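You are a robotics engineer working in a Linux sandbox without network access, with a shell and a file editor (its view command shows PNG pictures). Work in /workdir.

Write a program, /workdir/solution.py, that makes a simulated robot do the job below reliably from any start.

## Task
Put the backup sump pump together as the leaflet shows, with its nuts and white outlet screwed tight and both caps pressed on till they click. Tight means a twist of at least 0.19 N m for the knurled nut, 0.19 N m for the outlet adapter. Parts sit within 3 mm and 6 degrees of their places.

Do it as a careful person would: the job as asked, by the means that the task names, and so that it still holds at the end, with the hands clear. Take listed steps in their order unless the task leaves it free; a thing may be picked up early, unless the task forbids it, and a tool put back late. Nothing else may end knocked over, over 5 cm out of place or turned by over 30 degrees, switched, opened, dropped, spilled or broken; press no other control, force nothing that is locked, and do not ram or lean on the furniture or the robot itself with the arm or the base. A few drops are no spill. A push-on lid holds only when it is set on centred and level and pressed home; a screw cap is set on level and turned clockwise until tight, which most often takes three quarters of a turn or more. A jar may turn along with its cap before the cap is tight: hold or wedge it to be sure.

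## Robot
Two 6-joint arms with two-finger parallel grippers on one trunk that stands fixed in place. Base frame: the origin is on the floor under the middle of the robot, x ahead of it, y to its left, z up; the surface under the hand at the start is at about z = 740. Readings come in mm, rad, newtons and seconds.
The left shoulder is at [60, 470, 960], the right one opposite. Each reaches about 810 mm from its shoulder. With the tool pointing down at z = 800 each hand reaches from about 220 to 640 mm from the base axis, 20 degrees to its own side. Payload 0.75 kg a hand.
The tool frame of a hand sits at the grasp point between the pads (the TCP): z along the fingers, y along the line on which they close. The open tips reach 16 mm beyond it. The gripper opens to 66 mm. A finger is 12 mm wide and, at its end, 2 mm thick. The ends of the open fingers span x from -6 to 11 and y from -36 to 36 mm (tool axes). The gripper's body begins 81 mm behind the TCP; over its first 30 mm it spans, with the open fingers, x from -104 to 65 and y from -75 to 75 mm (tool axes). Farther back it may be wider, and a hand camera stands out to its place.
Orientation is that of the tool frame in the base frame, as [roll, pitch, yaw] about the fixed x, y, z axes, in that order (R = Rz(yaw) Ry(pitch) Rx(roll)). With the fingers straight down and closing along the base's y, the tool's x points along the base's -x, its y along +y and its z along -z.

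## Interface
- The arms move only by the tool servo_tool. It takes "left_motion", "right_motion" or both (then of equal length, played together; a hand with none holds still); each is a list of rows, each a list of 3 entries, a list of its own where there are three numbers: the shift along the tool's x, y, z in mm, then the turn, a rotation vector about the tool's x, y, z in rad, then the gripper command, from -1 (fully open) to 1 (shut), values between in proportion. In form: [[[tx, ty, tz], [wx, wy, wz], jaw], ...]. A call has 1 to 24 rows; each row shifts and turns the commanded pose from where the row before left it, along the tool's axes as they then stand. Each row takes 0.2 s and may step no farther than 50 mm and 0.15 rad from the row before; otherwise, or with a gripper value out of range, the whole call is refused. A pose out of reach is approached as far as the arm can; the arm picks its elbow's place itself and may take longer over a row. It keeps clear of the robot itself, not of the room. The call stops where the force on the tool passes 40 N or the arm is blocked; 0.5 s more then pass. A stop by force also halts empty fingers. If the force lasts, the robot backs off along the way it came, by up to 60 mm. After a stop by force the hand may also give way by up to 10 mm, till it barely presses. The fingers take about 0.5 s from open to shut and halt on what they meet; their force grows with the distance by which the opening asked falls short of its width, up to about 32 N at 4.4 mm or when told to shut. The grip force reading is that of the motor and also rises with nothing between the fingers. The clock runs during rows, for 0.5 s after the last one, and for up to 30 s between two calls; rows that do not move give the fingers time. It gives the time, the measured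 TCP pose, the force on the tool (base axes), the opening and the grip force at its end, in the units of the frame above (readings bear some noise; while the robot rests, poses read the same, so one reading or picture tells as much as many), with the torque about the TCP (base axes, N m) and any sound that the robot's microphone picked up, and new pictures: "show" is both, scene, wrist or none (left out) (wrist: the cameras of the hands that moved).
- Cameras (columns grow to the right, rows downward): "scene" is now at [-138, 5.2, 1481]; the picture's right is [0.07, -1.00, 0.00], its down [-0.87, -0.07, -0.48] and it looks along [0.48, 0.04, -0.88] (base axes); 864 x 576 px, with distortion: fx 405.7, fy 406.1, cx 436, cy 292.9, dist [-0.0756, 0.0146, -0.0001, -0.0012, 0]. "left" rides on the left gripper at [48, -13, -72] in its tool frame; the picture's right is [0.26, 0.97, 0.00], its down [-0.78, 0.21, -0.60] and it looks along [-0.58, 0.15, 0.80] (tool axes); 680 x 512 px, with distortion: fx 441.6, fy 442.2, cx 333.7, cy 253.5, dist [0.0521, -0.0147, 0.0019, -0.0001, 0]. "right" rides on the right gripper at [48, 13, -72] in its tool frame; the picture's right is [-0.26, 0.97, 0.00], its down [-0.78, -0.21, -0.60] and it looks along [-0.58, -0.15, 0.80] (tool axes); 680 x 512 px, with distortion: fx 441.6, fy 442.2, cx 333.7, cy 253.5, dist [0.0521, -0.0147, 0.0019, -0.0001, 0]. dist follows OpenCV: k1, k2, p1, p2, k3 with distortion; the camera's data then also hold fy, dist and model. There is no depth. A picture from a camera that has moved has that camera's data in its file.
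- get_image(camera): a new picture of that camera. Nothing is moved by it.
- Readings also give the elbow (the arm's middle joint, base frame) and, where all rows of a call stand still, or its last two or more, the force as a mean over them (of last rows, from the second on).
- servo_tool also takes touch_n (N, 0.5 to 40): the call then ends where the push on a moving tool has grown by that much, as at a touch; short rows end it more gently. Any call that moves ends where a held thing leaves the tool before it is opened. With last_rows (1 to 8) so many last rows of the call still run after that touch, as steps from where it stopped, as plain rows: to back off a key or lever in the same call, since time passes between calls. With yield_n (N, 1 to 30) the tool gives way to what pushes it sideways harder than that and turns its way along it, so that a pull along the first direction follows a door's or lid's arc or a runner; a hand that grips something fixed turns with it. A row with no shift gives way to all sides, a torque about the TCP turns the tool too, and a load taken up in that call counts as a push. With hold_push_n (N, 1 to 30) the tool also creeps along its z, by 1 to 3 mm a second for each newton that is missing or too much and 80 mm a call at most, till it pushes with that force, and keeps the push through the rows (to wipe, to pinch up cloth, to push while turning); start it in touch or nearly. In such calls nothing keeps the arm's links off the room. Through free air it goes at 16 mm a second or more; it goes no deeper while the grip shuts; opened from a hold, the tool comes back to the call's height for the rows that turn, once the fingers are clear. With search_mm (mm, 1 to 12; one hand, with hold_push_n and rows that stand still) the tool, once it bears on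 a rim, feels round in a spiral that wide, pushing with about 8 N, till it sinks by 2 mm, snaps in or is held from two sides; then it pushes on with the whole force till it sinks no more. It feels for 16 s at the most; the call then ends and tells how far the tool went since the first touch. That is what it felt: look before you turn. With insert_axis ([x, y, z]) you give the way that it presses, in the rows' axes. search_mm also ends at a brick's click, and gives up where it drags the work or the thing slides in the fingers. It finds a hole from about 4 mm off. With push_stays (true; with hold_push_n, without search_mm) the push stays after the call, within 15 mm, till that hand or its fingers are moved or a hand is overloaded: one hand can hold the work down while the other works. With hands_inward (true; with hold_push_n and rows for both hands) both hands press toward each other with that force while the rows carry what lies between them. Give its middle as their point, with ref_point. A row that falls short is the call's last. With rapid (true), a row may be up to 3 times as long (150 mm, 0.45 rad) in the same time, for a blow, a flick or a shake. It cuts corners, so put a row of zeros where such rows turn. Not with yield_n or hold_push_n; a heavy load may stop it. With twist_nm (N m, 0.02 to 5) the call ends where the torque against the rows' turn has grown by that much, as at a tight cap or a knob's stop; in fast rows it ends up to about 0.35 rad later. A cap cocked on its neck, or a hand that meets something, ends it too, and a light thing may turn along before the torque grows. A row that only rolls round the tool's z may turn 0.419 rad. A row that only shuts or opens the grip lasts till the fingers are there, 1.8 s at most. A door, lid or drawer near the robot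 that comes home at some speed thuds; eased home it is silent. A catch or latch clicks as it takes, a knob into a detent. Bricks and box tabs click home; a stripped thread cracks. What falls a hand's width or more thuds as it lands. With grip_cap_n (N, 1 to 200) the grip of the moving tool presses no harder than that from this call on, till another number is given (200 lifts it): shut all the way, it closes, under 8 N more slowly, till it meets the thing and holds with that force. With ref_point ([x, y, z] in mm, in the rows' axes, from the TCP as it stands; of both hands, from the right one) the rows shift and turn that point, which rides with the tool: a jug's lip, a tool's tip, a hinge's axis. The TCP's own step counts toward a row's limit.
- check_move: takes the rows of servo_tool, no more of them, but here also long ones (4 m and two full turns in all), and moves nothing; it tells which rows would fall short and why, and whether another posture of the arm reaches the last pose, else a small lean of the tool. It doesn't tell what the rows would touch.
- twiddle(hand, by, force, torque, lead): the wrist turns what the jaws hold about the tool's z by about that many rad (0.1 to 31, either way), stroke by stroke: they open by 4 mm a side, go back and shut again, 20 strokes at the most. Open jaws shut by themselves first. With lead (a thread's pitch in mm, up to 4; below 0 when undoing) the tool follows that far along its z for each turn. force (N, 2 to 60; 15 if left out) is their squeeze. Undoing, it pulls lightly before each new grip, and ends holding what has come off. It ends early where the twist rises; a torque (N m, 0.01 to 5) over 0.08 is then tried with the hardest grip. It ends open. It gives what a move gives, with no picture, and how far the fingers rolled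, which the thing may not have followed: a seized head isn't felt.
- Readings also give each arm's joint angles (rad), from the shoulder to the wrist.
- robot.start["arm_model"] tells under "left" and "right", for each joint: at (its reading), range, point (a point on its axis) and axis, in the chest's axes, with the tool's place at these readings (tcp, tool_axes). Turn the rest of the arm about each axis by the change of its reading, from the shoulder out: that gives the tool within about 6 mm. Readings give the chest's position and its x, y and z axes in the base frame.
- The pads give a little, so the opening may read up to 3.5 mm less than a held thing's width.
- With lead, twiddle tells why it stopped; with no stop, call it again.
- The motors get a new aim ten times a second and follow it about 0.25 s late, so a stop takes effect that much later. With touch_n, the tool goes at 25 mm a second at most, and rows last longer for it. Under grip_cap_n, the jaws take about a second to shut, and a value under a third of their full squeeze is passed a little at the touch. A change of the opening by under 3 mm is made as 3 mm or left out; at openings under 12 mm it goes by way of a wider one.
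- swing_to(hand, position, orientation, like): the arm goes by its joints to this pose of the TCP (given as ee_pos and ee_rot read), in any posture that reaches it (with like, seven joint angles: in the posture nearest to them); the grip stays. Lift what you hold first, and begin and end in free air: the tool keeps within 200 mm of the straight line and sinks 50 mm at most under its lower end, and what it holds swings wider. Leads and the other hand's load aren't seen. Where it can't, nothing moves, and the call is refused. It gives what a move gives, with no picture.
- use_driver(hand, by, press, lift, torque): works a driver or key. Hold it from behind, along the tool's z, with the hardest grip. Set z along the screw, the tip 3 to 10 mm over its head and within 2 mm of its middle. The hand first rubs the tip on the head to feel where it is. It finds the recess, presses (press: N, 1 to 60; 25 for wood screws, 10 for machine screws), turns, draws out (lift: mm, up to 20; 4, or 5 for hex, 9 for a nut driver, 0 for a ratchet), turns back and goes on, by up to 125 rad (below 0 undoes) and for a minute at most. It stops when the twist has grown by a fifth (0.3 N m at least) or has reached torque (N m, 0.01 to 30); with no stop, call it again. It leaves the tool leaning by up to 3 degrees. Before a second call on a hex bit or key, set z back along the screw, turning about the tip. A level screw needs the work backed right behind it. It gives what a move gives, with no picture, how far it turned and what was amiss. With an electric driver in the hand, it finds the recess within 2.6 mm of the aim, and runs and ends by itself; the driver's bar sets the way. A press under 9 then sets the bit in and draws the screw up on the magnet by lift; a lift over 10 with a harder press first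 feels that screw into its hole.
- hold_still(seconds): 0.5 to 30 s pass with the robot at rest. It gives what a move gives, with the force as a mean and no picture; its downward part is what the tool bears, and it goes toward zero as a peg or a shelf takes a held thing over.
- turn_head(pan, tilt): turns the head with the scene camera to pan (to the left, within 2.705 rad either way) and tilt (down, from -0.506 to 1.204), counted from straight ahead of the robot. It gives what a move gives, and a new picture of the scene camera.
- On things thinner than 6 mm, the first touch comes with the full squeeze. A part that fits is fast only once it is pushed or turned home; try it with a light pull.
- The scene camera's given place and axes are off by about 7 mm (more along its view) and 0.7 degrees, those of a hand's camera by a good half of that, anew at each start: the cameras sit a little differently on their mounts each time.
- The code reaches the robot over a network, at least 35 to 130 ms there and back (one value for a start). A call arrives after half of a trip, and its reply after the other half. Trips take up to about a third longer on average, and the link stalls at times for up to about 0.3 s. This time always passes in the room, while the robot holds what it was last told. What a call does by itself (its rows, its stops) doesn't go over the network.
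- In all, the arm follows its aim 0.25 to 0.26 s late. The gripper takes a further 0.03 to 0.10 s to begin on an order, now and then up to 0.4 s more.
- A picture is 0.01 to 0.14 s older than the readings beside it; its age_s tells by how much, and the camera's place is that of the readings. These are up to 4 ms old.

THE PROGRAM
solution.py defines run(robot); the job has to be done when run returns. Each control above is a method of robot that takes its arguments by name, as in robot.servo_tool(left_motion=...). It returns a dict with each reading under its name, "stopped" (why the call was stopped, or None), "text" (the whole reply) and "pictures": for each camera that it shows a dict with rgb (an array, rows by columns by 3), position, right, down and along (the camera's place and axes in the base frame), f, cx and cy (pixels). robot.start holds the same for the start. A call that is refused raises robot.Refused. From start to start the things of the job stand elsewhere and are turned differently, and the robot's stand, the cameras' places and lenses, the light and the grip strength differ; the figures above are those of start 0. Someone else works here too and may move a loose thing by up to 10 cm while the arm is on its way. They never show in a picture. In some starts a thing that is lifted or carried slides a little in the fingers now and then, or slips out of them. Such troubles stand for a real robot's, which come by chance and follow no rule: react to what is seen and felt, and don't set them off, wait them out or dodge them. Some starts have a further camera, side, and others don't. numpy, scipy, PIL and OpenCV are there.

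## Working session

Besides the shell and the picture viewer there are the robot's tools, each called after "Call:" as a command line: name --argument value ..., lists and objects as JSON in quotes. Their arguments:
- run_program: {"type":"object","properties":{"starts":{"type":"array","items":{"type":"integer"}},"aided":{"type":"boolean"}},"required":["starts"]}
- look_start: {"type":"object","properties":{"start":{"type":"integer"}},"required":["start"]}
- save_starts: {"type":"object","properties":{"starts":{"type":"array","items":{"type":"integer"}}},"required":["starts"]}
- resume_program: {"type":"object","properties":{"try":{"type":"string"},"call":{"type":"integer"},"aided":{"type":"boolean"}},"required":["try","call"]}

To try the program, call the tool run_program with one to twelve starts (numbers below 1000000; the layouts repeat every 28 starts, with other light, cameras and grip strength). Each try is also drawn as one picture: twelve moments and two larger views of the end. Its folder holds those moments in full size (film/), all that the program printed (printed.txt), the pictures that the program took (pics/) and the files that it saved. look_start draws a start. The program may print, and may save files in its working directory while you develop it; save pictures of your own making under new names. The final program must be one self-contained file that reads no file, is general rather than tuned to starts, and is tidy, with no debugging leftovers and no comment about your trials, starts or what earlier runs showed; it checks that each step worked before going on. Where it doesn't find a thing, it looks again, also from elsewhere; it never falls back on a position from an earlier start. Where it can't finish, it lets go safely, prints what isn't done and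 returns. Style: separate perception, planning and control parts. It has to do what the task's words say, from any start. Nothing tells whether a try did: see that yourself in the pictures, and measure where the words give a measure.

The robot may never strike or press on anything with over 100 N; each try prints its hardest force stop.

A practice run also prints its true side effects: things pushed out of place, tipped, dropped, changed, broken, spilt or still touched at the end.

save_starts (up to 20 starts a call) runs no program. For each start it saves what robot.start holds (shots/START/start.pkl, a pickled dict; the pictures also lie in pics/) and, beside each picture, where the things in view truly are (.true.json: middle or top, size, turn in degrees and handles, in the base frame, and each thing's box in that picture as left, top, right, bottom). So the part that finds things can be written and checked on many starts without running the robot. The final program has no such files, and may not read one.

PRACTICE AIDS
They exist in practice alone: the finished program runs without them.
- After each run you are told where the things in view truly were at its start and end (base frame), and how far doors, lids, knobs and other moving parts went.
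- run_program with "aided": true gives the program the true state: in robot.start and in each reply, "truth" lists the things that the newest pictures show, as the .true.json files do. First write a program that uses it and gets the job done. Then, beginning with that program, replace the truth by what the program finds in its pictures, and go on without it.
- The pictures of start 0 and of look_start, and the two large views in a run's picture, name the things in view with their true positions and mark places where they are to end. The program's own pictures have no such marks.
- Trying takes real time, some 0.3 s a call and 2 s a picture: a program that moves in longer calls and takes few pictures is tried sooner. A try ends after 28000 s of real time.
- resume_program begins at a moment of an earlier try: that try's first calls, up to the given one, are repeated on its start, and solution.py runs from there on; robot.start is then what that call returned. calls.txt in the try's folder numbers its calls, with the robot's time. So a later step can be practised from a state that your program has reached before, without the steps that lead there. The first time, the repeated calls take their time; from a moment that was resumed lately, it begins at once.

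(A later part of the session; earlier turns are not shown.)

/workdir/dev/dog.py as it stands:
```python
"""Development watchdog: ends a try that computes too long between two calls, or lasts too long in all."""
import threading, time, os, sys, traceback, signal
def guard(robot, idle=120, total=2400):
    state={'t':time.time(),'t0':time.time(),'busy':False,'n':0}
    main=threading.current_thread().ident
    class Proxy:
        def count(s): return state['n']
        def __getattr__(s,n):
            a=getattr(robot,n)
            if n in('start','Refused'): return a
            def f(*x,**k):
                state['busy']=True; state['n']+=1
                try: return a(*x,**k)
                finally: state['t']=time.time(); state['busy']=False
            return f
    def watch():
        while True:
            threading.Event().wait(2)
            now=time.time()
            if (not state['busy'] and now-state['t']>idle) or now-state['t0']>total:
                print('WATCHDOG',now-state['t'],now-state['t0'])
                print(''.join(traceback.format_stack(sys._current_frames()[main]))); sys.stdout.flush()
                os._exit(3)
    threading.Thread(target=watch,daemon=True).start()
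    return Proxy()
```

```bash
cd /workdir/dev; cat src/45_bench* src/50_plan*
```

```text
# ======================================================================================
# Perception: finding things and the free bench top
# ======================================================================================

# The material by which a part is found, and two circles (radius, height) between which it shows.
BADGES = {
    'housing': ('dark', (68, 8), (68, 44)), 'impeller': ('yellow', (33, 3), (20, 7)), 'ring': ('red', (49, 2), (49, 5)),
    'motor': ('green', (50, 5), (24, 55)), 'nut': ('steel', (10, 17), (6, 17)), 'poppet': ('blue', (9, 10), (3, 34)),
    'adapter': ('white', (22, 6), (19, 44)), 'riser': ('grey', (13, 8), (13, 72)), 'rod': ('brass', (1, 25), (1, 128)),
    'bumper': ('dark', (8, 3), (8, 13)), 'float': ('orange', (19, 8), (19, 44)), 'cap': ('dark', (20, 4), (19, 18)),
    'stop': ('red', (7, 3), (7, 17)),
}


def circle(radius, height, count=8):
    return radius * heading(np.arange(count) * 2 * np.pi / count) + (0, 0, height)


def unexplained(world, hand, picture):
    """Map of the pixels that show neither the fingers nor a known thing."""
    taken = np.zeros(picture.free.shape, np.uint8)
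    for shape, pose in world.scene(hand):
        picture.mark(taken, carry(pose, shape.hull), 2)
    return picture.free & (taken == 0)


def likely_places(world, hand, picture, thing, level):
    """Places at this level where the picture has the colour of an upright part, with bench top round it."""
    material, low, high = BADGES[thing.name]
    outer, hollow = thing.shape.solids[0, 3], thing.name == 'ring'
    body, around = np.vstack([circle(*ring) for ring in np.linspace(low, high, 3)]), circle(1.15 * outer + 7, 0, 12)
    colour = picture.likeness(MATERIALS.index(material)) * unexplained(world, hand, picture)
    pixels = picture.grid(3 if outer < 15 else 5).reshape(-1, 2)
    pixels = pixels[picture.at(cv2.blur(colour, (161, 161) if hollow else (13, 13)), pixels) > (0.02 if hollow else 0.2)]
    places = world.on_plane(hand, picture.rays(pixels), level + body[:, 2].mean()) - (0, 0, body[:, 2].mean())
    places = places[norm(places - world.arms[hand].camera()[:3, 3]) < 750]

    def mean(layer, points):
        return picture.at(layer, picture.project(carry(inverse(world.arms[hand].camera()), places[:, None] + points))).mean(1)

    score = mean(colour, body) * (1 - mean(colour, around)) * np.minimum(1, mean(picture.likeness(0), around) / 0.35)
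    best = []
    while len(best) < 3 and len(score) and score.max() > 0.4:
        best.append(places[score.argmax()])
        score = score * (norm(places - best[-1]) > outer + 15)
    return best


def likely_yaws(picture, shape, pose):
    """Turns about its axis that bring a shape's side bodies onto their colours, best first."""
    sides = [face for face in shape.faces if norm(face[:2]) > 30 and face[2] == face[4] and face[5] > face[3]]
    points = np.vstack([circle(0.7 * r, (z0 + z1) / 2) + (x, y, 0) for x, y, r, z0, _, z1, _ in sides])
    weights = np.repeat([face[2] for face in sides], 8)
    yaws = np.radians(np.arange(0, 360, 2.0))
    score = picture.at(picture.likeness(shape.materials[0]), picture.project(carry(pose @ turn(Z, yaws), points))) @ weights
    score = ndimage.gaussian_filter1d(score, 1.5, mode='wrap')
    peaks = np.flatnonzero(score == ndimage.maximum_filter1d(score, 41, mode='wrap'))
    return yaws[peaks[np.argsort(-score[peaks])][:2]]


def turn_motor_by_pins(world, hand, picture, motor):
    """Of the three turns that fit the motor's lugs, adopt the one that has its pins where the picture shows them."""
    poses = inverse(world.arms[hand].camera()) @ motor.pose @ turn(Z, np.radians([0, 120, 240]))
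    pixels = picture.project(carry(poses, np.vstack([circle(1.5, 72) + (x, y, 0) for x, y in PINS])))
    brass = 1 - picture.at(picture.likeness(MATERIALS.index('dark')), pixels).mean(1)
    if picture.at(picture.free, pixels).all() and brass.max() > max(0.6, brass[0] + 0.2):
        world.spin(motor, turn(Z, np.radians(120 * brass.argmax())))


def adopt(world, hand, picture, thing, poses, covariance, reach):
    """Try a thing at each of these poses and keep the one that the picture bears out best, if any."""
    trials = []
    for pose in poses:
        for _ in range(3):
            world.put(thing, pose, covariance)
            fit, cover = world.measure(hand, picture, thing, reach) or (None, None)
            if not fit or cover.score < 0.5 or cover.on_bench < 0.3 or fit.quality < 0.35:
                break
            note('      ?', thing.name, pose[:3, 3], 'q%.2f c%.2f s%.0f n%d sh%.2f b%.2f' % (fit.quality, cover.score, fit.surprise, fit.count, cover.share, cover.on_bench))
            if fit.quality > 0.7 and fit.surprise < 25 and cover.share > (0.55 if fit.count > 150 else 0.8):
                trials.append((fit.quality + cover.score, pose, fit))
                break
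            found = world.arms[hand].camera() @ fit.pose
            pose = shift((*found[:2, 3], pose[2, 3])) @ turn(Z, bearing(found[:3, 0]))
    if not trials:
        world.lose(thing)
        return False
    _, pose, fit = max(trials, key=lambda trial: trial[0])
    world.put(thing, pose, covariance)
    world.absorb(hand, thing, fit)
    return True


def find_standing(world, hand, picture, thing):
    """Look for a part that stands on the bench; the ring may lie on its rest or half off it."""
    level, up, tilt = {'ring': (TABLE + 9, 5.0, 0.15), 'rod': (TABLE + 4, 1.0, 0.015)}.get(thing.name, (TABLE, 0.3, 0.003))
    camera = world.arms[hand].camera()
    for place in likely_places(world, hand, picture, thing, level):
        poses, reach = [shift(place)], 4 + 0.1 * thing.shape.radius * picture.lens[0, 0] / norm(place - camera[:3, 3])
        if not thing.shape.round:
            poses = shift(place) @ turn(Z, likely_yaws(picture, thing.shape, inverse(camera) @ shift(place)))
        if adopt(world, hand, picture, thing, poses, spread_of(80, up, tilt, 0.01 if thing.shape.round else 0.3), reach):
            return True
    return False


def find_rack(world, hand, picture):
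    """Look round the rod for the rack that it stands in. The shaft, which is hard to see, stands at the other end."""
    rack, shaft, foot = world['rack'], world['shaft'], np.r_[world['rod'].place[:2], TABLE]
    poses = shift(foot) @ turn(Z, np.radians(np.arange(0, 360, 2.0))) @ shift((-IN_RACK['rod'][0], 0, 0))
    top = np.array([(x, y, 22) for x in range(-40, 81, 10) for y in (-15, 15)], float)
    brightness = [picture.at(picture.tone[..., 0], picture.project(carry(inverse(world.arms[hand].camera()) @ poses, points)))
                  for points in (top, top * (1, 1.7, 1))]
    score = np.clip(brightness[0] - brightness[1], 0, 0.3).mean(1) + 0.2 * np.exp(-((brightness[0] - picture.bench[0] - 0.3) / 0.15) ** 2).mean(1)
    if adopt(world, hand, picture, rack, poses[[score.argmax()]], spread_of(10, 0.3, 0.003, 0.1), 6) and not shaft.known:
        world.put(shaft, rack.pose @ shift(IN_RACK['shaft']), spread_of(0.6, 0.6, 0.015, 0.01), rack)


def find_missing(world, hand, picture, least=0.0):
    """Look for the things of at least this radius that have no known place, large ones first. Returns those found."""
    missing, failed = [thing for thing in world.things if thing.local is None and thing.shape.radius > least], {'rack', 'shaft'}
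    for thing in sorted(missing, key=lambda thing: -thing.shape.radius):
        if thing.name not in failed and not find_standing(world, hand, picture, thing):
            failed.add(thing.name)
    if world['rod'].known and not world['rack'].known:
        find_rack(world, hand, picture)
    return [thing for thing in missing if thing.known]


def well_shown(picture, placed):
    """Whether a small part at each of these points of the camera's frame would show whole and large enough."""
    if 'inner' not in picture.maps:
        picture.maps['inner'] = cv2.erode(picture.free.astype(np.uint8), np.ones((41, 41))) > 0
    return (placed[..., 2] > 100) & (norm(placed) < 520) & picture.at(picture.maps['inner'], picture.project(placed))


class Bench:
    """A map of the bench top from above. Whatever lies behind or beside the top that was seen is taken as a wall."""
    CELL, LOW, HIGH = 6.0, np.array([150.0, -780.0]), np.array([930.0, 840.0])

    def __init__(self):
        cells = np.stack(np.meshgrid(*map(np.arange, self.LOW, self.HIGH, [self.CELL] * 2), indexing='ij'), -1)
        self.points = np.concatenate([cells, np.full(cells.shape[:2] + (1,), TABLE)], -1)
        self.views, self.votes, self.searched, self.margin, self.bare = np.zeros((5, *cells.shape[:2]))
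        self.rest = None
        self.room = np.full(cells.shape[:2], 1e3)

    def add(self, world, hand, picture):
        placed = carry(inverse(world.arms[hand].camera()), self.points)
        pixels = picture.project(placed)
        shown = (placed[..., 2] > 50) & (norm(placed) < 800) & picture.at(unexplained(world, hand, picture), pixels)
        tone = picture.at(picture.tone, pixels) - picture.bench
        self.views += shown
        self.votes += shown & (norm(tone[..., 1:]) < 0.06) & (np.abs(tone[..., 0] + 0.15) < 0.65)
        self.searched += well_shown(picture, placed)

    def update(self, world):
        top = ndimage.binary_opening(self.votes > 0.4 * self.views)
        if self.rest is None and world['ring'].known:
            self.rest = world['ring'].place
        self.bare = ndimage.distance_transform_edt(ndimage.binary_closing(top)) * self.CELL
        if self.rest is not None:
            self.bare = np.minimum(self.bare, norm(self.points - self.rest) - 85)
        for thing in world.known():
            top |= norm(self.points - thing.place) < thing.shape.radius + 35
        top = ndimage.binary_closing(top, iterations=4)
        regions = ndimage.label(top)[0]
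        top = ndimage.binary_fill_holes(regions == np.bincount(regions[top], minlength=1).argmax())
        open_ahead = np.maximum.accumulate(top[::-1])[::-1] & (np.maximum.accumulate(top, 0) <= top)
        walls = ndimage.binary_opening(~top & ~open_ahead, iterations=2)
        self.top, self.tall = top, walls  # dev
        self.margin = ndimage.distance_transform_edt(top) * self.CELL
        self.room = (ndimage.distance_transform_edt(~walls) - ndimage.distance_transform_edt(walls)) * self.CELL

    def at(self, layer, points):
        index = np.clip(np.rint((points[..., :2] - self.LOW) / self.CELL), 0, np.array(layer.shape) - 1).astype(int)
        return layer[index[..., 0], index[..., 1]]

    def interest(self, near=None):
        """How much each cell is worth a look: on or just past the known top, seldom seen, and near a lost thing's place."""
        beyond = ndimage.distance_transform_edt((self.margin == 0)) * self.CELL
        worth = np.where(self.margin > 0, 1, (self.views == 0) * (beyond < 120)) * 0.3 ** self.searched
        return worth if near is None else worth * (0.02 + np.exp(-(norm(self.points - near) / 130) ** 4))


# ======================================================================================
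# Planning
# ======================================================================================

JOINT_LOW = np.array([-2.9, -1.6, 0.0, -2.8, 0.4, -2.9])
JOINT_HIGH = np.array([2.9, 1.15, 2.9, 2.8, 2.1, 2.9])
LEAST_BEND = 0.28
DECK = (178.0, 885.0)
LEANS = np.radians([0, 10, 19, 27, 34, 41, 48, 54, -15, -30, -45])
SPINS = turn(Z, np.arange(24) * np.pi / 12)
PAD_MIDDLE = 3.0
RESTAGING = 5.0


@dataclass
class Grip:
    """The fingers meet a part this high, this far from its axis and this far from their tips."""
    width: float
    height: float
    depth: float
    offset: float = 0.0
    play: float = 20.0

    @property
    def opening(self):
        return min(self.width + self.play, OPEN)

    def holds(self, leans=LEANS, spins=SPINS):
        """Tool poses in the part's frame, for each lean and side and for each spin about the part's axis."""
        pinch = shift((-PAD_MIDDLE, 0, self.depth - FINGERTIP))
        sides = (self.offset, -self.offset) if self.offset else (0,)
        return np.array([spins @ shift((0, y, self.height)) @ pointing(0, lean) @ pinch for lean in leans for y in sides])


GRIPS = {
    'shaft': Grip(8, 65, 9), 'impeller': Grip(24, 40, 10), 'ring': Grip(7.3, 4, 3.5, offset=49.3, play=16),
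    'motor': Grip(56, 45, 13), 'nut': Grip(24.4, 11.5, 5.5), 'poppet': Grip(11.8, 33, 5.5), 'adapter': Grip(43, 37, 9),
    'riser': Grip(33.4, 62, 13), 'rod': Grip(8, 118, 11), 'bumper': Grip(22, 9, 5.5), 'float': Grip(48, 33, 11),
    'cap': Grip(49.4, 10.5, 6.5), 'stop': Grip(20.8, 10.5, 6.5),
}


def hand_spheres(hand, width):
    """Spheres (x, y, z, radius) that fill the gripper, in the tool frame."""
    spheres = [(x, y, -97, 18) for x in (-8, 8) for y in np.linspace(-63, 63, 6)]
    spheres += [(55, -13 * SIDE[hand], -88, 15), (-82, 0, -125, 30), (-45, 0, -125, 22), (0, 0, -130, 33),
                (0, 0, -165, 33), (0, 0, -200, 38)]
    for side in (-1, 1):
        spheres += [(x, side * (width / 2 + 21), -64, 15) for x in (-18, 0, 18)]
        for length in (1.5, 5, 9.5, 15, 22, 30, 40, 52, 66):
            (back, inner), _, (front, outer), _ = finger_corners(length)
            radius = (outer - inner) / 2
            spheres += [(x, side * (width / 2 + inner + radius), FINGERTIP - length, radius)
                        for x in np.linspace(back + 0.8 * radius, front - 0.8 * radius, 3)]
    return np.array(spheres)


def part_spheres(shape, pose):
    """Small spheres on the rims of a part's solids."""
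    points = [(x, y, z) + radius * direction for x, y, _, radius, low, high in shape.solids
              for z in np.linspace(low, high, 2 + int((high - low) / 25))
              for direction in heading(np.linspace(0, 2 * np.pi, 4 + int(radius / 3), endpoint=False))]
    return np.c_[carry(pose, np.array(points)), np.zeros(len(points))]


def corner_distance(a, b):
    """Signed distance from the region where both a and b are negative."""
    return np.hypot(np.maximum(a, 0), np.maximum(b, 0)) + np.minimum(np.maximum(a, b), 0)


class Space:
    """What a hand has to keep clear of."""

    def __init__(self, world, bench, but=(), extra=()):
        self.world, self.bench = world, bench
        self.bodies = [(thing.shape, thing.pose) for thing in world.known(but) if not thing.in_hand] + list(extra)

    def distance(self, points, limit=40.0):
        """Signed distance of points from all things, the bench top, the tall furniture and the robot's deck."""
        x, y, z = points.T
        nearest = np.minimum(z - TABLE + 3, corner_distance(x - DECK[0], z - DECK[1]))
        nearest = np.minimum(nearest, self.bench.at(self.bench.room, points))
        for shape, pose in self.bodies:
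            size = max(shape.radius, shape.height * np.sin(tilt_of(pose))) + limit
            near = np.flatnonzero((np.abs(x - pose[0, 3]) < size) & (np.abs(y - pose[1, 3]) < size)
                                  & (z < pose[2, 3] + shape.height + limit))
            local = carry(inverse(pose), points[near]).astype(np.float32).T[:, :, None]
            cx, cy, inner, outer, low, high = shape.solids.astype(np.float32).T
            radius = np.hypot(local[0] - cx, local[1] - cy)
            across = np.maximum(radius - outer, np.where(inner > 0, inner - radius, -np.inf))
            solids = corner_distance(across, np.maximum(local[2] - high, low - local[2]))
            nearest[near] = np.minimum(nearest[near], solids.min(1))
        return nearest

    def clearance(self, tools, spheres):
        """The least gap of the spheres at each tool pose, with an allowance that grows away from the fingertips."""
        centres = carry(tools, spheres[:, :3])
        gaps = self.distance(centres.reshape(-1, 3), 70.0).reshape(centres.shape[:-1])
        return (gaps - spheres[:, 3] - 0.035 * norm(spheres[:, :3] - (0, 0, FINGERTIP))).min(-1)

    def posture_cost(self, hand, tools):
        """How awkward the arm is at each tool pose; infinite if out of reach."""
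        joints, bend = self.world.arms[hand].readings_for(tools)
        cost = (6 * np.maximum(0, 0.6 - bend) + 2 * np.maximum(0, 0.8 - joints[..., 4]) + 0.5 * joints[..., 3] ** 2
                + 0.12 * joints[..., 5] ** 2 + 1.2 * tilt_of(tools @ turn(Y, np.pi)))
        reached = (bend > LEAST_BEND) & ((joints > JOINT_LOW) & (joints < JOINT_HIGH)).all(-1)
        return np.where(reached, cost, np.inf)

    def cost(self, hand, tools, width, rise):
        """Cost of being at each tool pose, and that much above it, with the fingers this wide; infinite if it can't be."""
        cost = np.maximum(self.posture_cost(hand, tools), self.posture_cost(hand, lift(rise) @ tools))
        reached = np.isfinite(cost)
        gap = self.clearance(tools[reached], hand_spheres(hand, width))
        cost[reached] += np.where(gap > 0.5, 0.35 * np.maximum(0, 7 - gap), 20 - 5 * gap) + np.where(gap > -2, 0, np.inf)
        return cost


def between(start, end, step, angle=0.1):
    """Poses along the straight way from one pose to another, without the first."""
    offset, twist = end[:3, 3] - start[:3, 3], to_twist(inverse(start) @ end)
    count = int(max(norm(offset) / step, norm(twist[3:]) / angle)) + 1
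    return np.array([shift(offset * k) @ start @ from_twist(np.r_[0, 0, 0, twist[3:] * k])
                     for k in np.arange(1, count + 1) / count])


def raised(arm, tool, height):
    """A tool pose lifted to at least a height, and drawn towards the shoulder as far as that needs."""
    tool = lift(max(0.0, height - tool[2, 3])) @ tool
    inward = heading(bearing(SHOULDER[arm.hand] - spot(tool, (0, 0, -HAND_LENGTH))))
    options = shift(np.outer(np.arange(0, 200, 4.0), inward)) @ tool
    return options[np.argmax(arm.readings_for(options)[1] > LEAST_BEND)]


def plan_path(space, arm, goal, spheres):
    """Joint readings along a way to a tool pose: direct if that is clear, else up, over and down."""
    start, best = arm.tool(), (-np.inf, None)
    for height in (0, 830, 870, 910, 950, 1000, 1060):
        up, over = raised(arm, start, height), raised(arm, goal, height)
        rising, sinking = (arm.readings_for(between(a, b, 25))[0] for a, b in ((start, up), (over, goal)))
        first, last = rising[-1], arm.readings_for(over)[0]
        count = int(np.abs((last - first) * (1.6, 1.6, 1.2, 1, 1, 0.8)).max() / 0.05) + 1
        joints = np.vstack([rising, np.linspace(first, last, count + 1)[1:], sinking])
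        tools = arm.tool(joints)
        from_ends = np.minimum(norm(tools[:, :3, 3] - start[:3, 3]), norm(tools[:, :3, 3] - goal[:3, 3]))
        gaps = space.clearance(np.array([start, *tools]), spheres)
        wanted = np.minimum(min(gaps[0], gaps[-1]) - 2 + 0.12 * from_ends, 28)
        spare = (gaps[1:] - wanted).min()
        best = max(best, (spare, joints), key=lambda option: option[0])
        if spare >= 0:
            break
    return best[1]


FIRST_VIEWS = (((470, 300), 350, -0.1, 1.3), ((640, 220), 430, 0.2, 0.5), ((600, -50), 450, 0.3, -0.3),
               ((330, -50), 420, 0.0, 0.6), ((340, 170), 400, -0.25, -0.7))


def viewing(hand, targets, distance, lean, spin):
    """Tool poses from which the hand's camera has these points in view, above the gap between the fingers."""
    sight = spot(nominal_mount(hand), unit(np.array([0, -0.25, 1])) * distance)
    return shift(targets) @ pointing(bearing(targets - SHOULDER[hand]), lean) @ turn(Z, spin * SIDE[hand]) @ shift(-sight)


def best_view(space, hand, window, interest):
    """The tool pose whose picture, masked like the window, shows most of what is of interest; and how much."""
    points, weights = space.bench.points[::4, ::4].reshape(-1, 3), interest[::4, ::4].ravel()
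    points, weights = (values[weights > 0.02 * weights.max()] for values in (points, weights))
    targets = space.bench.points[8::14, 8::14].reshape(-1, 3)
    tools = np.concatenate([viewing(hand, targets, *way) for way in itertools.product((300, 400), (-0.3, 0.1, 0.5), (-0.7, 0.3, 1.3))])
    tools = tools[space.posture_cost(hand, tools) < 3]
    tools = tools[space.clearance(tools, hand_spheres(hand, OPEN)) > 25]
    gains = well_shown(window, carry(inverse(tools @ nominal_mount(hand)), points)) @ weights
    return gains.max(), tools[gains.argmax()]


@dataclass
class Seat:
    """A part's place in the frame of the part that takes it, with heights above that place.

    At the entry the two parts first meet, and at the release the fingers let go. Then it may be screwed or pressed.
    """
    name: str
    base: str
    place: tuple
    entry: float
    release: float = 0.0
    finish: str = ''


SEATS = [
    Seat('shaft', 'housing', (0, 0, 6), 18), Seat('impeller', 'shaft', (0, 0, 20), 56),
    Seat('ring', 'housing', (0, 0, 46), 4, 4), Seat('motor', 'housing', (0, 0, 52), 32),
    *[Seat('nut', 'housing', (x, y, 72), 12, 6, 'screw') for x, y in STUDS],
    Seat('poppet', 'housing', (*OUTLET, 34), 20), Seat('adapter', 'housing', (*OUTLET, 50), 12, 6, 'screw'),
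    Seat('riser', 'adapter', (0, 0, 25), 22), Seat('rod', 'housing', (*SOCKET, 12), 18),
    Seat('bumper', 'rod', (0, 0, 21), 114, 4), Seat('float', 'rod', (0, 0, 35), 100),
    Seat('cap', 'motor', (0, 0, 62), 11, 4, 'press'), Seat('stop', 'rod', (0, 0, 123), 12, 4, 'press'),
]


@dataclass
class Leg:
    """One carry of a part: the hand, its pose in the part's frame, and the part's next pose."""
    hand: str
    hold: np.ndarray
    site: np.ndarray
    last: bool
    cost: float


def blindness(hand, holds):
    """Cost of holds in which the hand's camera doesn't see the foot of the part."""
    x, y, z = np.moveaxis(inverse(holds @ nominal_mount(hand))[..., :3, 3], -1, 0)
    return 8 * np.clip(np.abs(np.arctan2(y, z)) - 0.42, 0, 0.3)


def plan_leg(space, thing, goal, rise, spots=()):
    """The first carry of the cheapest route to a goal, by way of free spots on the bench if that is cheaper."""
    grip, hands = GRIPS[thing.name], list(SIDE)
    holds = grip.holds()

    def costs(site, width, above):
        table = np.array([space.cost(hand, site @ holds, width, above) for hand in hands])
        return table, table.min(-1, keepdims=True) if thing.shape.round else table

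    to_go = costs(goal, grip.width + 8, rise)[1] + np.array([blindness(hand, holds[:, :1]) for hand in hands])
    target = np.full(to_go.shape, -1)
    taking, _ = costs(thing.pose, grip.opening, 40)
    sites = [site @ spin for site in spots for spin in (SPINS[:1] if thing.shape.round else SPINS[::3])]
    if sites and (taking + to_go).min() > to_go.min() + RESTAGING:
        tables = [costs(site, grip.opening, 40)[1] for site in spots]
        tables = np.array(tables if thing.shape.round else [np.roll(t, -k, -1) for t in tables for k in range(0, 24, 3)])
        for _ in range(2):
            onward = tables + (tables + to_go).min((1, 2, 3), keepdims=True) + RESTAGING
            target, to_go = np.where(onward.min(0) < to_go, onward.argmin(0), target), np.minimum(onward.min(0), to_go)
    total = taking + to_go
    index = np.unravel_index(total.argmin(), total.shape)
    site = np.broadcast_to(target, total.shape)[index]
    note('leg', thing.name, hands[index[0]], 'hold', index[1:], 'cost', taking[index].round(1), total.min().round(1), site)
    return Leg(hands[index[0]], holds[index[1:]], goal if site < 0 else sites[site], site < 0, total.min())


def free_spots(space, thing, count=8):
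    """Poses on the bare bench top, with room for the fingers, as near to both shoulders as can be."""
    points = space.bench.points[::3, ::3].reshape(-1, 3)
    points = points[space.bench.at(space.bench.bare, points) > thing.shape.radius + 14]
    for shape, pose in space.bodies:
        for x, y, _, radius, _, top in shape.solids:
            room = radius + thing.shape.radius + 16 + 0.25 * min(pose[2, 3] + top - TABLE, 160)
            points = points[norm((points - spot(pose, (x, y, 0)))[:, :2]) > room]
    spots = []
    while len(points) and len(spots) < count:
        spots.append(points[np.max([norm(points - shoulder) for shoulder in SHOULDER.values()], 0).argmin()])
        points = points[norm(points - spots[-1]) > 55]
    return [shift(place) for place in spots]


def plan_stroke(space, name, site):
    """The hand and the tool poses, in the site's frame, of the widest clockwise stroke on a screw part; and its cost."""
    grip, options = GRIPS[name], []
    holds = grip.holds(LEANS[:4], turn(Z, -np.arange(72) * np.pi / 36)) @ shift((PAD_MIDDLE - 1.5, 0, 0))
    for hand, circuit in itertools.product(SIDE, holds):
        cost = space.cost(hand, site @ circuit, grip.width + 7, 15)
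        order = np.roll(np.arange(len(circuit)), -cost.argmax())
        runs, count = ndimage.label(cost[order] < 5.5)
        for run in (order[runs == label][:29] for label in range(1, count + 1)):
            options.append((40 / len(run) + 0.5 * cost[run].mean() + 6 * tilt_of(circuit[0] @ turn(Y, np.pi)), hand, circuit[run]))
    return min(options, key=lambda option: option[0], default=(np.inf, None, None))


def best_spin(space, hand, thing, site, rise):
    """The turn about its axis with which a held part is best brought to a site; None if there is no way."""
    spins = turn(Z, np.arange(48) * np.pi / 24) if thing.shape.round else SPINS[:1]
    cost = space.cost(hand, site @ spins @ inverse(thing.local), GRIPS[thing.name].width + 8, rise)
    return spins[cost.argmin()] if np.isfinite(cost.min()) else None
```

```bash
cd /workdir/dev; cat src/60_control* src/70_skills*
```

```text
# ======================================================================================
# Control: the arms
# ======================================================================================

class Drive:
    """Aims an arm's soft joints past their sag and their friction, and learns both as it goes."""
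    STIFFNESS = np.array([43, 265, 227, 10.4, 37, 10.4])
    SAG, SAG_PER_TORQUE = np.radians([(0, -0.48, -0.1, 0, 0.14, 0), (0, 0.12, 0, 0.9, 0.5, 0)])
    SLACK, SLACK_PER_TORQUE = np.radians([(0.11, 0, 0.39, 0.15, 0.19, 0.13), (0, 0.1, 0, 0, 0, 0)])

    def __init__(self, hand):
        self.hand, self.aim, self.jaw = hand, None, -1.0
        self.way, self.learnt = np.ones(6), np.zeros((2, 6))

    def lag(self, joints, way):
        """How far the joints rest from their aim after they have moved this way."""
        torques = gravity_torques(joints)
        slack = self.SLACK + self.SLACK_PER_TORQUE * np.abs(torques)
        return self.SAG + self.SAG_PER_TORQUE * torques - way * slack + np.where(way > 0, *self.learnt)

    def aims_for(self, start, path):
        ways, turning_point = [], start
        for joints in path:
            moves = np.abs(joints - turning_point) > np.radians(0.07)
            self.way = np.where(moves, np.sign(joints - turning_point), self.way)
            turning_point = np.where(moves, joints, turning_point)
            ways.append(self.way)
        return path - self.lag(path, np.array(ways))

    def bias_for(self, joints, force):
        """How far past their rest the joints are to be aimed for the fingertips to push with a force."""
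        frames = link_frames(joints)
        tip = spot(frames[6], (PAD_MIDDLE, 0, FINGERTIP))
        torques = [np.cross(tip - frame[:3, 3], force) @ frame[:3, axis] for frame, axis in zip(frames, JOINT_AXES)]
        return np.array(torques) / 1000 / self.STIFFNESS

    def learn(self, before, joints):
        surprise = np.clip(joints - self.aim - self.lag(joints, self.way), -0.02, 0.02)
        slid = (joints - before) * self.way > np.radians(0.1)
        surprise *= np.where(slid | (surprise * self.way < 0), 0.7, 0)
        self.learnt += surprise * np.where([self.way > 0, self.way < 0], 1, 0.6)

    def rows_to(self, aims):
        """Rows of the servo tool through these aims, with more put in where a step would be too long."""
        rows = []
        for aim in aims:
            for count in itertools.count(1):
                poses = link_frames(np.linspace(self.aim, aim, count + 1))[6]
                steps = np.array([to_twist(step) for step in inverse(poses[:-1]) @ poses[1:]])
                if norm(steps[:, :3]).max() < 49 and norm(steps[:, 3:]).max() < 0.147:
                    break
            rows += [[step[:3].tolist(), step[3:].tolist(), self.jaw] for step in steps]
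            self.aim = aim
        return rows


def jaw_for(width):
    return float(np.clip(1 - 2 * width / OPEN, -1, 1))


class Rig:
    """The robot. Every reply goes into the world's estimate."""

    def __init__(self, robot, world):
        self.robot, self.world = robot, world
        self.drives = {hand: Drive(hand) for hand in SIDE}
        self.read(robot.start)

    def read(self, reply):
        self.reply = reply
        for hand in SIDE:
            tool = shift(np.array(reply[hand + '_ee_pos']) - SHOULDER[hand])
            tool[:3, :3] = Rotation.from_euler('xyz', reply[hand + '_ee_rot']).as_matrix()
            self.world.moved(hand, joints_for(tool), reply[hand + '_gripper_width'])
        return reply

    def anchor(self, hand):
        """Make the robot's aim a known one, where the arm now is."""
        drive, joints = self.drives[hand], self.world.arms[hand].joints
        drive.aim = joints - (drive.lag(joints, 1) + drive.lag(joints, -1)) / 2
        tool = shift(SHOULDER[hand]) @ link_frames(drive.aim)[6]
        self.read(self.robot.swing_to(hand=hand, position=tool[:3, 3].tolist(), like=list(self.reply[hand + '_joint angles']),
                                      orientation=Rotation.from_matrix(tool[:3, :3]).as_euler('xyz').tolist()))

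    def play(self, aims, still=0, show=False, **options):
        """Send each hand through its aims. False if the robot stopped on the way."""
        rows = {hand: self.drives[hand].rows_to(path) for hand, path in aims.items()}
        count = max(map(len, rows.values())) + still
        for hand, own in rows.items():
            own += [[[0.0] * 3, [0.0] * 3, self.drives[hand].jaw]] * (count - len(own))
        for first in range(0, count, 24):
            shown = {'show': 'wrist'} if show and first + 24 >= count else {}
            self.read(self.robot.servo_tool(**{hand + '_motion': own[first:first + 24] for hand, own in rows.items()},
                                            **shown, **options))
            if self.reply['stopped'] or 'short' in self.reply['text'] or 'out of reach' in self.reply['text']:
                self.last = self.reply  # dev
                note('stop', self.reply['stopped'], self.reply['text'].split('\n')[-3:])
                for hand in aims:
                    self.anchor(hand)
                return False
        return True

    def follow(self, hand, path, free=True, **options):
        """Lead the joints along a path of readings."""
        drive, arm = self.drives[hand], self.world.arms[hand]
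        before = arm.joints if len(path) < 4 else path[-4]
        done = self.play({hand: drive.aims_for(arm.joints, path)}, **options)
        if done and free:
            drive.learn(before, arm.joints)
        return done

    def glide(self, hand, tool, step=12.0, **options):
        """Move the tool straight to a pose, by this many mm a row."""
        arm = self.world.arms[hand]
        return self.follow(hand, arm.readings_for(between(arm.tool(), tool, step))[0], **options)

    def set_jaw(self, hand, width, **options):
        self.drives[hand].jaw = jaw_for(width)
        self.play({hand: []}, still=1, **options)

    def picture(self, hand):
        """The picture of the last reply, or a new one."""
        data = self.reply.get('pictures', {}).pop(hand, None) or self.robot.get_image(camera=hand)['pictures'][hand]
        return Picture(data)


# ======================================================================================
# Control: handling the parts
# ======================================================================================

class Setback(Exception):
    """A step did not go as planned and has to be looked at anew."""


class Worker:
    """Looks, picks and places."""

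    def __init__(self, robot):
        self.world = World(['housing', 'rack'] + [seat.name for seat in SEATS])
        self.housing = self.world['housing']
        self.rig, self.bench = Rig(robot, self.world), Bench()
        self.arms = self.world.arms

    def space(self, *but):
        return Space(self.world, self.bench, but)

    def held(self, hand):
        return next((thing for thing in self.world.known() if thing.carrier is self.arms[hand]), None)

    def spheres(self, hand):
        thing, spheres = self.held(hand), hand_spheres(hand, self.arms[hand].width)
        return np.vstack([spheres, part_spheres(thing.shape, thing.local)]) if thing else spheres

    def look(self, hand, things=None):
        picture = self.world.develop(hand, self.rig.picture(hand))
        mark(self, hand, picture)
        seen = self.world.observe(hand, picture, things)
        snap(self, hand, picture, seen)
        return seen

    def study(self, hand, picture, least=0.0):
        """Go over a picture for what has gone from its place and for what is still to be found."""
        world = self.world
        mark(self, hand, picture)
        seen = world.observe(hand, world.develop(hand, picture))
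        for thing in world.known():
            if thing.misses >= 2 and thing.carrier is None:
                note('lost', thing.name)
                world.lose(thing)
        seen += find_missing(world, hand, picture, least)
        if world['motor'] in seen:
            turn_motor_by_pins(world, hand, picture, world['motor'])
        snap(self, hand, picture, seen)

    def survey(self):
        """Learn how the cameras sit and how the arms err, and find the bench top and all the parts."""
        shots = []
        for hand in SIDE:
            self.rig.anchor(hand)
            self.park(hand)
        for hand, arm in self.arms.items():
            pictures = []
            for (x, y), *way in FIRST_VIEWS:
                self.travel(hand, viewing(hand, np.array([x, y * SIDE[hand], TABLE]), *way), show=True)
                pictures.append(self.rig.picture(hand))
                shots.append((hand, arm.joints, pictures[-1]))
            arm.mount, arm.window = fit_mount(hand, pictures[:4]), pictures[-1]
            self.park(hand)
        for least in (15, 0):
            for hand, joints, picture in shots:
                self.world.moved(hand, joints, OPEN)
                self.study(hand, picture, least)
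                if not least:
                    self.bench.add(self.world, hand, picture)
        self.rig.read(self.rig.reply)
        self.bench.update(self.world)
        self.search(least=3)

    def search(self, near=None, least=0):
        """Look from new places till all things are found."""
        last = None
        for count in range(24):
            missing = [thing.name for thing in self.world.things if thing.local is None]
            if not missing and count >= least:
                return
            interest = self.bench.interest(near)
            views = {hand: best_view(self.space(), hand, arm.window, interest) for hand, arm in self.arms.items()}
            last = hand = max(views, key=lambda hand: views[hand][0] * (1.4 if hand == last else 1))
            note('search', missing, hand, views[hand][0], views[hand][1][:3, 3])
            self.make_way(hand)
            self.travel(hand, views[hand][1], show=True)
            picture = self.rig.picture(hand)
            self.study(hand, picture)
            self.bench.add(self.world, hand, picture)
            self.bench.update(self.world)
        raise Setback('not found: ' + ', '.join(missing))

    def travel(self, hand, tool, show=False):
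        path = plan_path(self.space(), self.arms[hand], tool, self.spheres(hand))
        if not self.rig.follow(hand, path, still=2 * show, show=show):
            raise Setback(f'the {hand} arm was stopped on its way')

    def park(self, hand):
        place = np.array([250, 370 * SIDE[hand], 1040])
        tool = shift(place) @ pointing(bearing(place - SHOULDER[hand]), 0)
        if norm(self.arms[hand].tool()[:3, 3] - place) > 40:
            self.travel(hand, tool)

    def make_way(self, hand):
        self.park(OTHER[hand])

    def settle(self, hand, goal, point, tolerance, tries=4):
        """Nudge the tool till a point that rides on it is level with where the goal has it."""
        for _ in range(tries):
            miss = spot(self.arms[hand].tool(), point) - spot(goal, point)
            note('  settle', miss)
            if norm(miss * (1, 1, 0.4)) < tolerance:
                return True
            self.rig.glide(hand, goal)
        return False

    def pick(self, thing, hand, hold):
        grip, arm, rig = GRIPS[thing.name], self.arms[hand], self.rig
        above = thing.shape.height - grip.height + grip.depth
        rig.drives[hand].jaw = jaw_for(grip.opening)
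        self.travel(hand, thing.pose @ hold @ lift(-above - 45), show=True)
        for back in (above + 8, 0):
            if thing not in self.look(hand):
                raise Setback(f'the {thing.name} is not where it was')
            rig.glide(hand, thing.pose @ hold @ lift(-back), step=12 if back else 7, still=1, show=True)
        self.look(hand)
        self.settle(hand, thing.pose @ hold, (0, 0, FINGERTIP), 1.3)
        rig.set_jaw(hand, 0)
        note('  shut', thing.name, arm.width, rig.reply[hand + '_finger_force'])
        if abs(arm.width - grip.width + 1) > 4:
            rig.set_jaw(hand, grip.opening)
            raise Setback(f'the fingers did not get the {thing.name}')
        pose = thing.pose
        self.world.put(thing, arm.tool() @ shift((0, -spot(inverse(arm.tool()) @ pose @ hold, (0, 0, 0))[1], 0)) @ inverse(arm.tool()) @ pose,
                       spread_of(1.0, 1.0, 0.025, 0.025), arm)
        rig.glide(hand, raised(arm, arm.tool(), arm.tool()[2, 3] + 40), step=10, still=1, show=True)
        if thing not in self.look(hand):
            raise Setback(f'the {thing.name} is not in the hand')
        note('  in hand', to_twist(thing.local @ hold))

    def let_go(self, hand, thing, pose, covariance, carrier=None):
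        """Open the fingers, take the part as left at a pose, and rise to look at it."""
        arm, grip = self.arms[hand], GRIPS[thing.name]
        self.rig.set_jaw(hand, grip.width + 9)
        self.world.put(thing, pose, covariance, carrier)
        self.rig.glide(hand, lift(thing.shape.height - grip.height + grip.depth + 12) @ arm.tool(), still=1, show=True)
        return thing in self.look(hand)

    def set_down(self, hand, thing, site):
        spin = best_spin(self.space(), hand, thing, site, 40)
        if spin is None:
            raise Setback(f'the {thing.name} cannot be set down as it is held')
        self.travel(hand, site @ lift(35) @ spin @ inverse(thing.local), show=True)
        self.look(hand)
        self.rig.glide(hand, site @ lift(-1.5) @ spin @ inverse(thing.local), step=6, free=False)
        pose = shift((*thing.place[:2], TABLE)) @ turn(Z, bearing(thing.pose[:3, 0]))
        if not self.let_go(hand, thing, pose, spread_of(2.0, 0.3, 0.003, 0.03)):
            raise Setback(f'the {thing.name} does not stand where it was set down')

    def site(self, seat):
        return self.world[seat.base].pose @ shift(seat.place)

    def fetch(self, thing, seat):
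        """Get a part into a hand that can bring it to its seat. Returns that hand."""
        for _ in range(4):
            space = self.space()
            leg = plan_leg(space, thing, self.site(seat) @ lift(seat.release), seat.entry + 25 - seat.release, free_spots(space, thing))
            if np.isinf(leg.cost):
                raise Setback(f'no way is found to bring the {thing.name} to its place')
            self.make_way(leg.hand)
            self.pick(thing, leg.hand, leg.hold)
            if leg.last:
                return leg.hand
            self.set_down(leg.hand, thing, leg.site)
        raise Setback(f'the {thing.name} does not get nearer to its place')

    def insert(self, hand, thing, seat):
        """Bring a held part down into its seat and leave it there."""
        rig = self.rig
        spin = best_spin(self.space(), hand, thing, self.site(seat) @ lift(seat.release), seat.entry - seat.release + 25)
        if spin is None:
            raise Setback(f'the {thing.name} cannot be brought to its place as it is held')

        def goal(height):
            return self.site(seat) @ lift(height) @ spin @ inverse(thing.local)

        def offset():
            return inverse(self.site(seat) @ spin) @ thing.pose

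        self.travel(hand, goal(seat.entry + 35), show=True)
        self.look(hand)
        for attempt in range(5):
            for height in (14, 4):
                note('  at', to_twist(offset()) * (1, 1, 1, 57, 57, 57))
                rig.glide(hand, goal(seat.entry + height), step=8, still=1, show=True)
                self.look(hand)
            self.settle(hand, goal(seat.entry + 3), spot(thing.local, (0, 0, 0)), 0.7)
            note('  at', to_twist(offset()) * (1, 1, 1, 57, 57, 57))
            low = max(seat.entry - 9, seat.release - 2)
            rig.glide(hand, goal(low), step=4, free=False, still=1, show=True)
            self.world.loosen(thing, spread_of(0.4, 1.0, 0.02, 0.005))
            self.look(hand)
            note('  tried', to_twist(offset()) * (1, 1, 1, 57, 57, 57), rig.reply[hand + '_ft_force'])
            tell(self, thing.name)
            if offset()[2, 3] < max(seat.entry - 3.5, seat.release + 1):
                break
        else:
            raise Setback(f'the {thing.name} does not go in')
        if low > seat.release - 2:
            rig.glide(hand, goal(seat.release - 2), step=6, free=False, still=1, show=True)
            self.world.loosen(thing, spread_of(0.4, 1.0, 0.02, 0.005))
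            self.look(hand)
            note('  down', to_twist(offset()) * (1, 1, 1, 57, 57, 57), rig.reply[hand + '_ft_force'])
            tell(self, thing.name)
        height = offset()[2, 3] if seat.finish else 0
        self.let_go(hand, thing, self.site(seat) @ lift(height) @ spin, spread_of(0.5, 3.0, 0.02, 0.02), self.world[seat.base])
        note('  rests', to_twist(offset()) * (1, 1, 1, 57, 57, 57))
        tell(self, thing.name)
```

```bash
cd /workdir/dev; cat x5.py; cat devlib.py; cat build.py; cat lg; ls; ls ..
```

```text
def screw(w,thing,seat):
    rig=w.rig;grip=GRIPS[thing.name]
    cost,hand,holds=plan_stroke(w.space(thing),thing.name,w.site(seat)@lift(2));arm=w.arms[hand]
    note('stroke plan',cost,hand,len(holds),np.degrees(tilt_of(holds[0])))
    holds=holds[np.rint(np.linspace(0,len(holds)-1,int((len(holds)-1)*5/8)+2)).astype(int)]
    def site(): return w.site(seat)@lift(np.clip((inverse(w.site(seat))@thing.pose)[2,3],0,seat.entry))
    w.make_way(hand);rig.drives[hand].jaw=jaw_for(grip.width+8)
    w.travel(hand,lift(25)@site()@holds[0],show=True);w.look(hand)
    rig.glide(hand,site()@holds[0],step=6,still=1,show=True);w.look(hand);high=0
    for k in range(40):
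        path=arm.readings_for(site()@holds)[0]
        rig.set_jaw(hand,0)
        done=rig.follow(hand,path[1:],free=False,still=1,**({'twist_nm':0.25} if high<2 else {}));r=rig.reply if done else rig.last
        note('stroke',k,'M',r[hand+'_moment'],'F',r[hand+'_ft_force'],'w',r[hand+'_gripper_width'],'off',spot(inverse(site())@arm.tool(),(1.5,0,16-grip.depth)),r.get('sound'),(r['stopped'] or '')[:150])
        high+=(not done) or abs(r[hand+'_moment'][2])>.2
        rig.set_jaw(hand,grip.width+8)
        back=path[:np.argmin(np.abs(path[:,5]-arm.joints[5]))+1][::-1]
        rig.follow(hand,back,show=k%3==0 or high>0)
        if k%3==0 or high:
            w.world.loosen(thing,spread_of(.05,1,.002,0));w.look(hand)
            for t in rig.reply['truth']:
                if SHORT.get(t['name'])==thing.name and t['centre'][2]>790 and norm(np.array(t['centre'][:2])-thing.place[:2])<20 or t['name']=='pump motor' and high: note('   TRUE',t['name'],t['foot_top_z'],t['yaw'],t['tilt'],'est',thing.place[2])
        if high>=5: break
    rig.glide(hand,lift(35)@arm.tool())
def press(w,thing,seat):
    rig=w.rig;sp=w.space(thing);top=Grip(0,thing.shape.height,0).holds()
    costs=np.array([sp.cost(h,thing.pose@top,0,30) for h in SIDE]);i=np.unravel_index(costs.argmin(),costs.shape);hand=list(SIDE)[i[0]];hold=top[i[1:]];arm=w.arms[hand];d=rig.drives[hand]
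    note('press plan',hand,i,costs.min())
    w.make_way(hand);d.jaw=jaw_for(20);w.travel(hand,lift(25)@thing.pose@hold,show=True);w.look(hand);d.jaw=1.
    rig.glide(hand,lift(5)@thing.pose@hold,still=2);w.settle(hand,lift(3)@thing.pose@hold,(3,0,16),1)
    rig.glide(hand,thing.pose@hold,step=3,free=False);a0=d.aim.copy();last=0
    for f in (5,10,15,20,25,30,35,40):
        done=rig.play({hand:[a0+d.bias_for(arm.joints,np.array([0,0,-x])) for x in np.linspace(last,f,3)[1:]]},still=1);last=f;r=rig.reply if done else rig.last
        note('press',f,'F',r[hand+'_ft_force'],'tip',spot(inverse(w.site(seat))@arm.tool(),(3,0,16)),np.degrees(tilt_of(arm.tool())),r.get('sound'),(r['stopped'] or '')[:150])
        if not done or r.get('sound'): break
    if done: rig.play({hand:[a0]})
    rig.glide(hand,lift(30)@arm.tool());rig.set_jaw(hand,40,show=True);w.world.loosen(thing,spread_of(.1,4,.01,0));w.look(hand);tell(w,thing.name);note('  rests',thing.local[:3,3])
def run(robot):
    robot=guard(robot,total=3000)
    w,extra=begin(robot)
    for k,(seat,thing) in list(enumerate(zip(SEATS,w.world.things[2:])))[extra.get('k',0):]:
        note('=====',seat.name)
        if k in(5,6): continue
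        try:
            w.insert(w.fetch(thing,seat),thing,seat)
            if seat.finish=='screw': screw(w,thing,seat)
            if seat.finish=='press': press(w,thing,seat)
            checkpoint(w,seat.name,k=k+1)
        except Setback as e: note('SETBACK',e);break
"""Development helpers, put in front of a dev script."""
import sys,pickle,time,os,json; sys.path.insert(0,'/workdir/dev')
from dog import guard
from lay import things as true_things
np.set_printoptions(precision=1,suppress=True,linewidth=200,legacy='1.25')
SHORT={'pump housing':'housing','impeller shaft':'shaft','impeller':'impeller','seal ring':'ring','pump motor':'motor','check poppet':'poppet','riser pipe':'riser','float rod':'rod','float bumper':'bumper','float':'float','knurled nut':'nut','terminal cap':'cap','outlet adapter':'adapter','float stop':'stop'}
DEV={'n':0,'log':None,'w':None,'t0':time.time()}
def note(*a):
    if DEV['log'] is None: DEV['log']=open('log.txt','w')
    w=DEV['w'];c=w.rig.reply.get('clock',0) if w else 0
    print('%6.1f'%c,*(['[real %d]'%(time.time()-DEV['t0'])] if str(a[0]).startswith(('==','CHECK')) else []),*[round(x,2) if isinstance(x,float) else x for x in a],file=DEV['log'],flush=True)
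def true_pose(t):
    n=SHORT[t['name']];off={'housing':(6,0),'motor':(0,10.2)}.get(n,(0,0));M=shift(t['centre'])@turn(Z,np.radians(t['yaw']))@shift((-off[0],-off[1],-SHAPES[n].height/2))
    if t['tilt']==0: M[2,3]=t['foot_top_z'][0]
    return M
def snap(w,hand,pic,seen):
    DEV['n']+=1;os.makedirs('ov',exist_ok=True)
    im=np.ascontiguousarray((255*(pic.rgb[...,::-1]/255.)**.75).astype(np.uint8));sc=w.world.scene(hand);kn=w.world.known()
    for k,(sh,M) in enumerate(sc):
        if M[2,3]<-50: continue
        try: uv=visible_edges(pic,sh,M,[])[1]
        except Exception: continue
        for p in uv[::2]: cv2.circle(im,tuple(np.rint(p*4).astype(int)),3,(0,255,0) if kn[k] in seen else (0,0,255),-1,cv2.LINE_AA,2)
    cv2.putText(im,'%d %s %.0f'%(DEV['n'],hand,w.rig.reply['clock']),(5,22),0,.7,(0,255,255),2)
    cv2.imwrite('ov/%03d.jpg'%DEV['n'],im)
    note('    pic',DEV['n'],hand,'seen',*[t.name for t in seen],'| miss',*[f'{t.name}{t.misses}' for t in kn if t.misses])
def tell(w,*names):
    T=w.rig.reply.get('truth') or []
    H=[t for t in T if t['name']=='pump housing'];B=inverse(true_pose(H[0])) if H else np.eye(4)
    for t in T:
        if SHORT.get(t['name']) in names and (not H or norm((B@true_pose(t))[:2,3])<140): note('   TRUE',t['name'],'in housing' if H else 'base',(B@true_pose(t))[:3,3],'foot',t['foot_top_z'],'tilt',t['tilt'],'yaw',t['yaw'])
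def layout_of(robot):
    c=[t['centre'] for t in robot.start['truth']]
    return max(range(28),key=lambda s:sum(t['centre'] in c for t in true_things(s)))
def dump_world(W):
    idx=lambda c: None if c is None else c.hand if isinstance(c,ArmModel) else W.things.index(c)
    return dict(cov=W.covariance.copy(),arms={h:{k:v for k,v in a.__dict__.items() if k!='window'} for h,a in W.arms.items()},
                things=[dict({k:v for k,v in t.__dict__.items() if k not in('shape','carrier')},carrier=idx(t.carrier)) for t in W.things])
def load_world(W,d):
    W.covariance=d['cov'].copy()
    for h,a in W.arms.items(): a.__dict__.update(d['arms'][h]);a.errors=a.errors.copy()
    for t,e in zip(W.things,d['things']):
        t.__dict__.update(e);c=e['carrier'];t.carrier=None if c is None else W.arms[c] if isinstance(c,str) else W.things[c]
def mark(w,hand,pic):
    os.makedirs('ov',exist_ok=True)
    pickle.dump((hand,dict(pic.data),dump_world(w.world),w.rig.reply.get('truth')),open('ov/%03d.pkl'%(DEV['n']+1),'wb'))
def key_of(r): return '%.1f_%.0f_%.0f'%(r['clock'],r['left_ee_pos'][1]*10,r['right_ee_pos'][1]*10)
def checkpoint(w,label,**extra):
    """Takes a hold_still call as a point to resume from."""
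    w.rig.read(w.rig.robot.hold_still(seconds=0.5));os.makedirs('/workdir/dev/ck',exist_ok=True)
    plain={k:v for k,v in w.__dict__.items() if isinstance(v,(int,float,str,np.ndarray,tuple,set))}
    pickle.dump(dict(world=dump_world(w.world),bench=w.bench.__dict__,drives={h:d.__dict__ for h,d in w.rig.drives.items()},plain=plain,extra=extra,
                     windows={h:dict(a.window.data) for h,a in w.arms.items()},calls=w.rig.robot.count()+DEV.get('calls',0)),open('/workdir/dev/ck/%s.pkl'%key_of(w.rig.reply),'wb'))
    note('CHECKPOINT',label,'call',w.rig.robot.count()+DEV.get('calls',0),key_of(w.rig.reply))
def restore(w,key):
    key=min((f[:-4] for f in os.listdir('/workdir/dev/ck')),key=lambda k:norm((np.array(k.split('_'),float)-np.array(key.split('_'),float))*(100,1,1)))
    d=pickle.load(open('/workdir/dev/ck/%s.pkl'%key,'rb'));load_world(w.world,d['world']);w.bench.__dict__.update(d['bench']);w.__dict__.update(d['plain']);DEV['calls']=d['calls']
    for h in SIDE:
        w.rig.drives[h].__dict__.update(d['drives'][h]);a=w.arms[h];a.window=Picture(d['windows'][h]);a.window.hide_fingers(a.mount,OPEN)
    return d['extra']
def begin(robot,cls=None):
    w=DEV['w']=(cls or Worker)(robot)
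    if robot.start['clock']>0: return w,restore(w,key_of(robot.start))
    w.survey();checkpoint(w,'survey');return w,{}
def compare(w,s):
    T=[t for t in true_things(s) if t['name'] in SHORT]
    for th in w.world.known():
        if th.name!='rack': M=min((true_pose(t) for t in T if SHORT[t['name']]==th.name),key=lambda M:norm(M[:3,3]-th.place));note('  est-true',th.name,th.place-M[:3,3],'' if th.shape.round else np.degrees(wrap(bearing(th.pose[:3,0])-bearing(M[:3,0]))))

def say(w,r,hand):
    note('  reply',r['stopped'],'|',' / '.join(l for l in r['text'].split('\n') if not l.startswith(('left_','right_','chest','clock','head'))),'F',r[hand+'_ft_force'],'M',r[hand+'_moment'],'w',r[hand+'_gripper_width'],'q',np.degrees(w.arms[hand].joints))
"""python build.py [devscript|-]: joins src/*.py. With a dev script, that and devlib are appended to ../solution.py; '-' writes the final file."""
import sys,glob,re
txt=''.join(open(f).read() for f in sorted(glob.glob('/workdir/dev/src/*.py')))
open('/workdir/dev/core.py','w').write(txt+'\n\ndef note(*a): pass\ndef snap(*a): pass\ndef mark(*a): pass\ndef tell(*a): pass\n')
if len(sys.argv)>1:
    if sys.argv[1]=='-': txt=''.join(l for l in txt.splitlines(True) if not re.match(r'\s*(note|snap|tell|mark)\(',l) and not l.rstrip().endswith('# dev'))
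    else: txt+='\n\n'+open('/workdir/dev/devlib.py').read()+'\n\n'+open(sys.argv[1]).read()
    open('/workdir/solution.py','w').write(txt)
#!/bin/bash
# lg [run] : log without the per-fit lines
d=$(ls -d /workdir/runs/${1:-}* | tail -1); grep -v -E '^ *[0-9.]* {7,}' $d/log.txt | cut -c1-${W:-230}
__pycache__
arm0.py
ba.py
ba2.pkl
ba2.py
build.py
cams_008_start3.pkl
ck
core.py
devlib.py
dog.py
errm.py
fitfinger.py
geo.py
kin.py
lay.py
ld.py
lg
mont.py
mounts.pkl
old
ov.py
posed.pkl
posed.py
shapes.py
src
t1.py
t10.py
t11.py
t12.py
t13.py
t14.py
t15.py
t16.py
t2.py
t3.py
t4.py
t5.py
t6.py
t7.py
t8.py
t9.py
tones.pkl
topv.py
vis.py
x1.py
x2.py
x3.py
x4.py
x5.py
dev
pics
runs
shots
solution.py
start0
view
```

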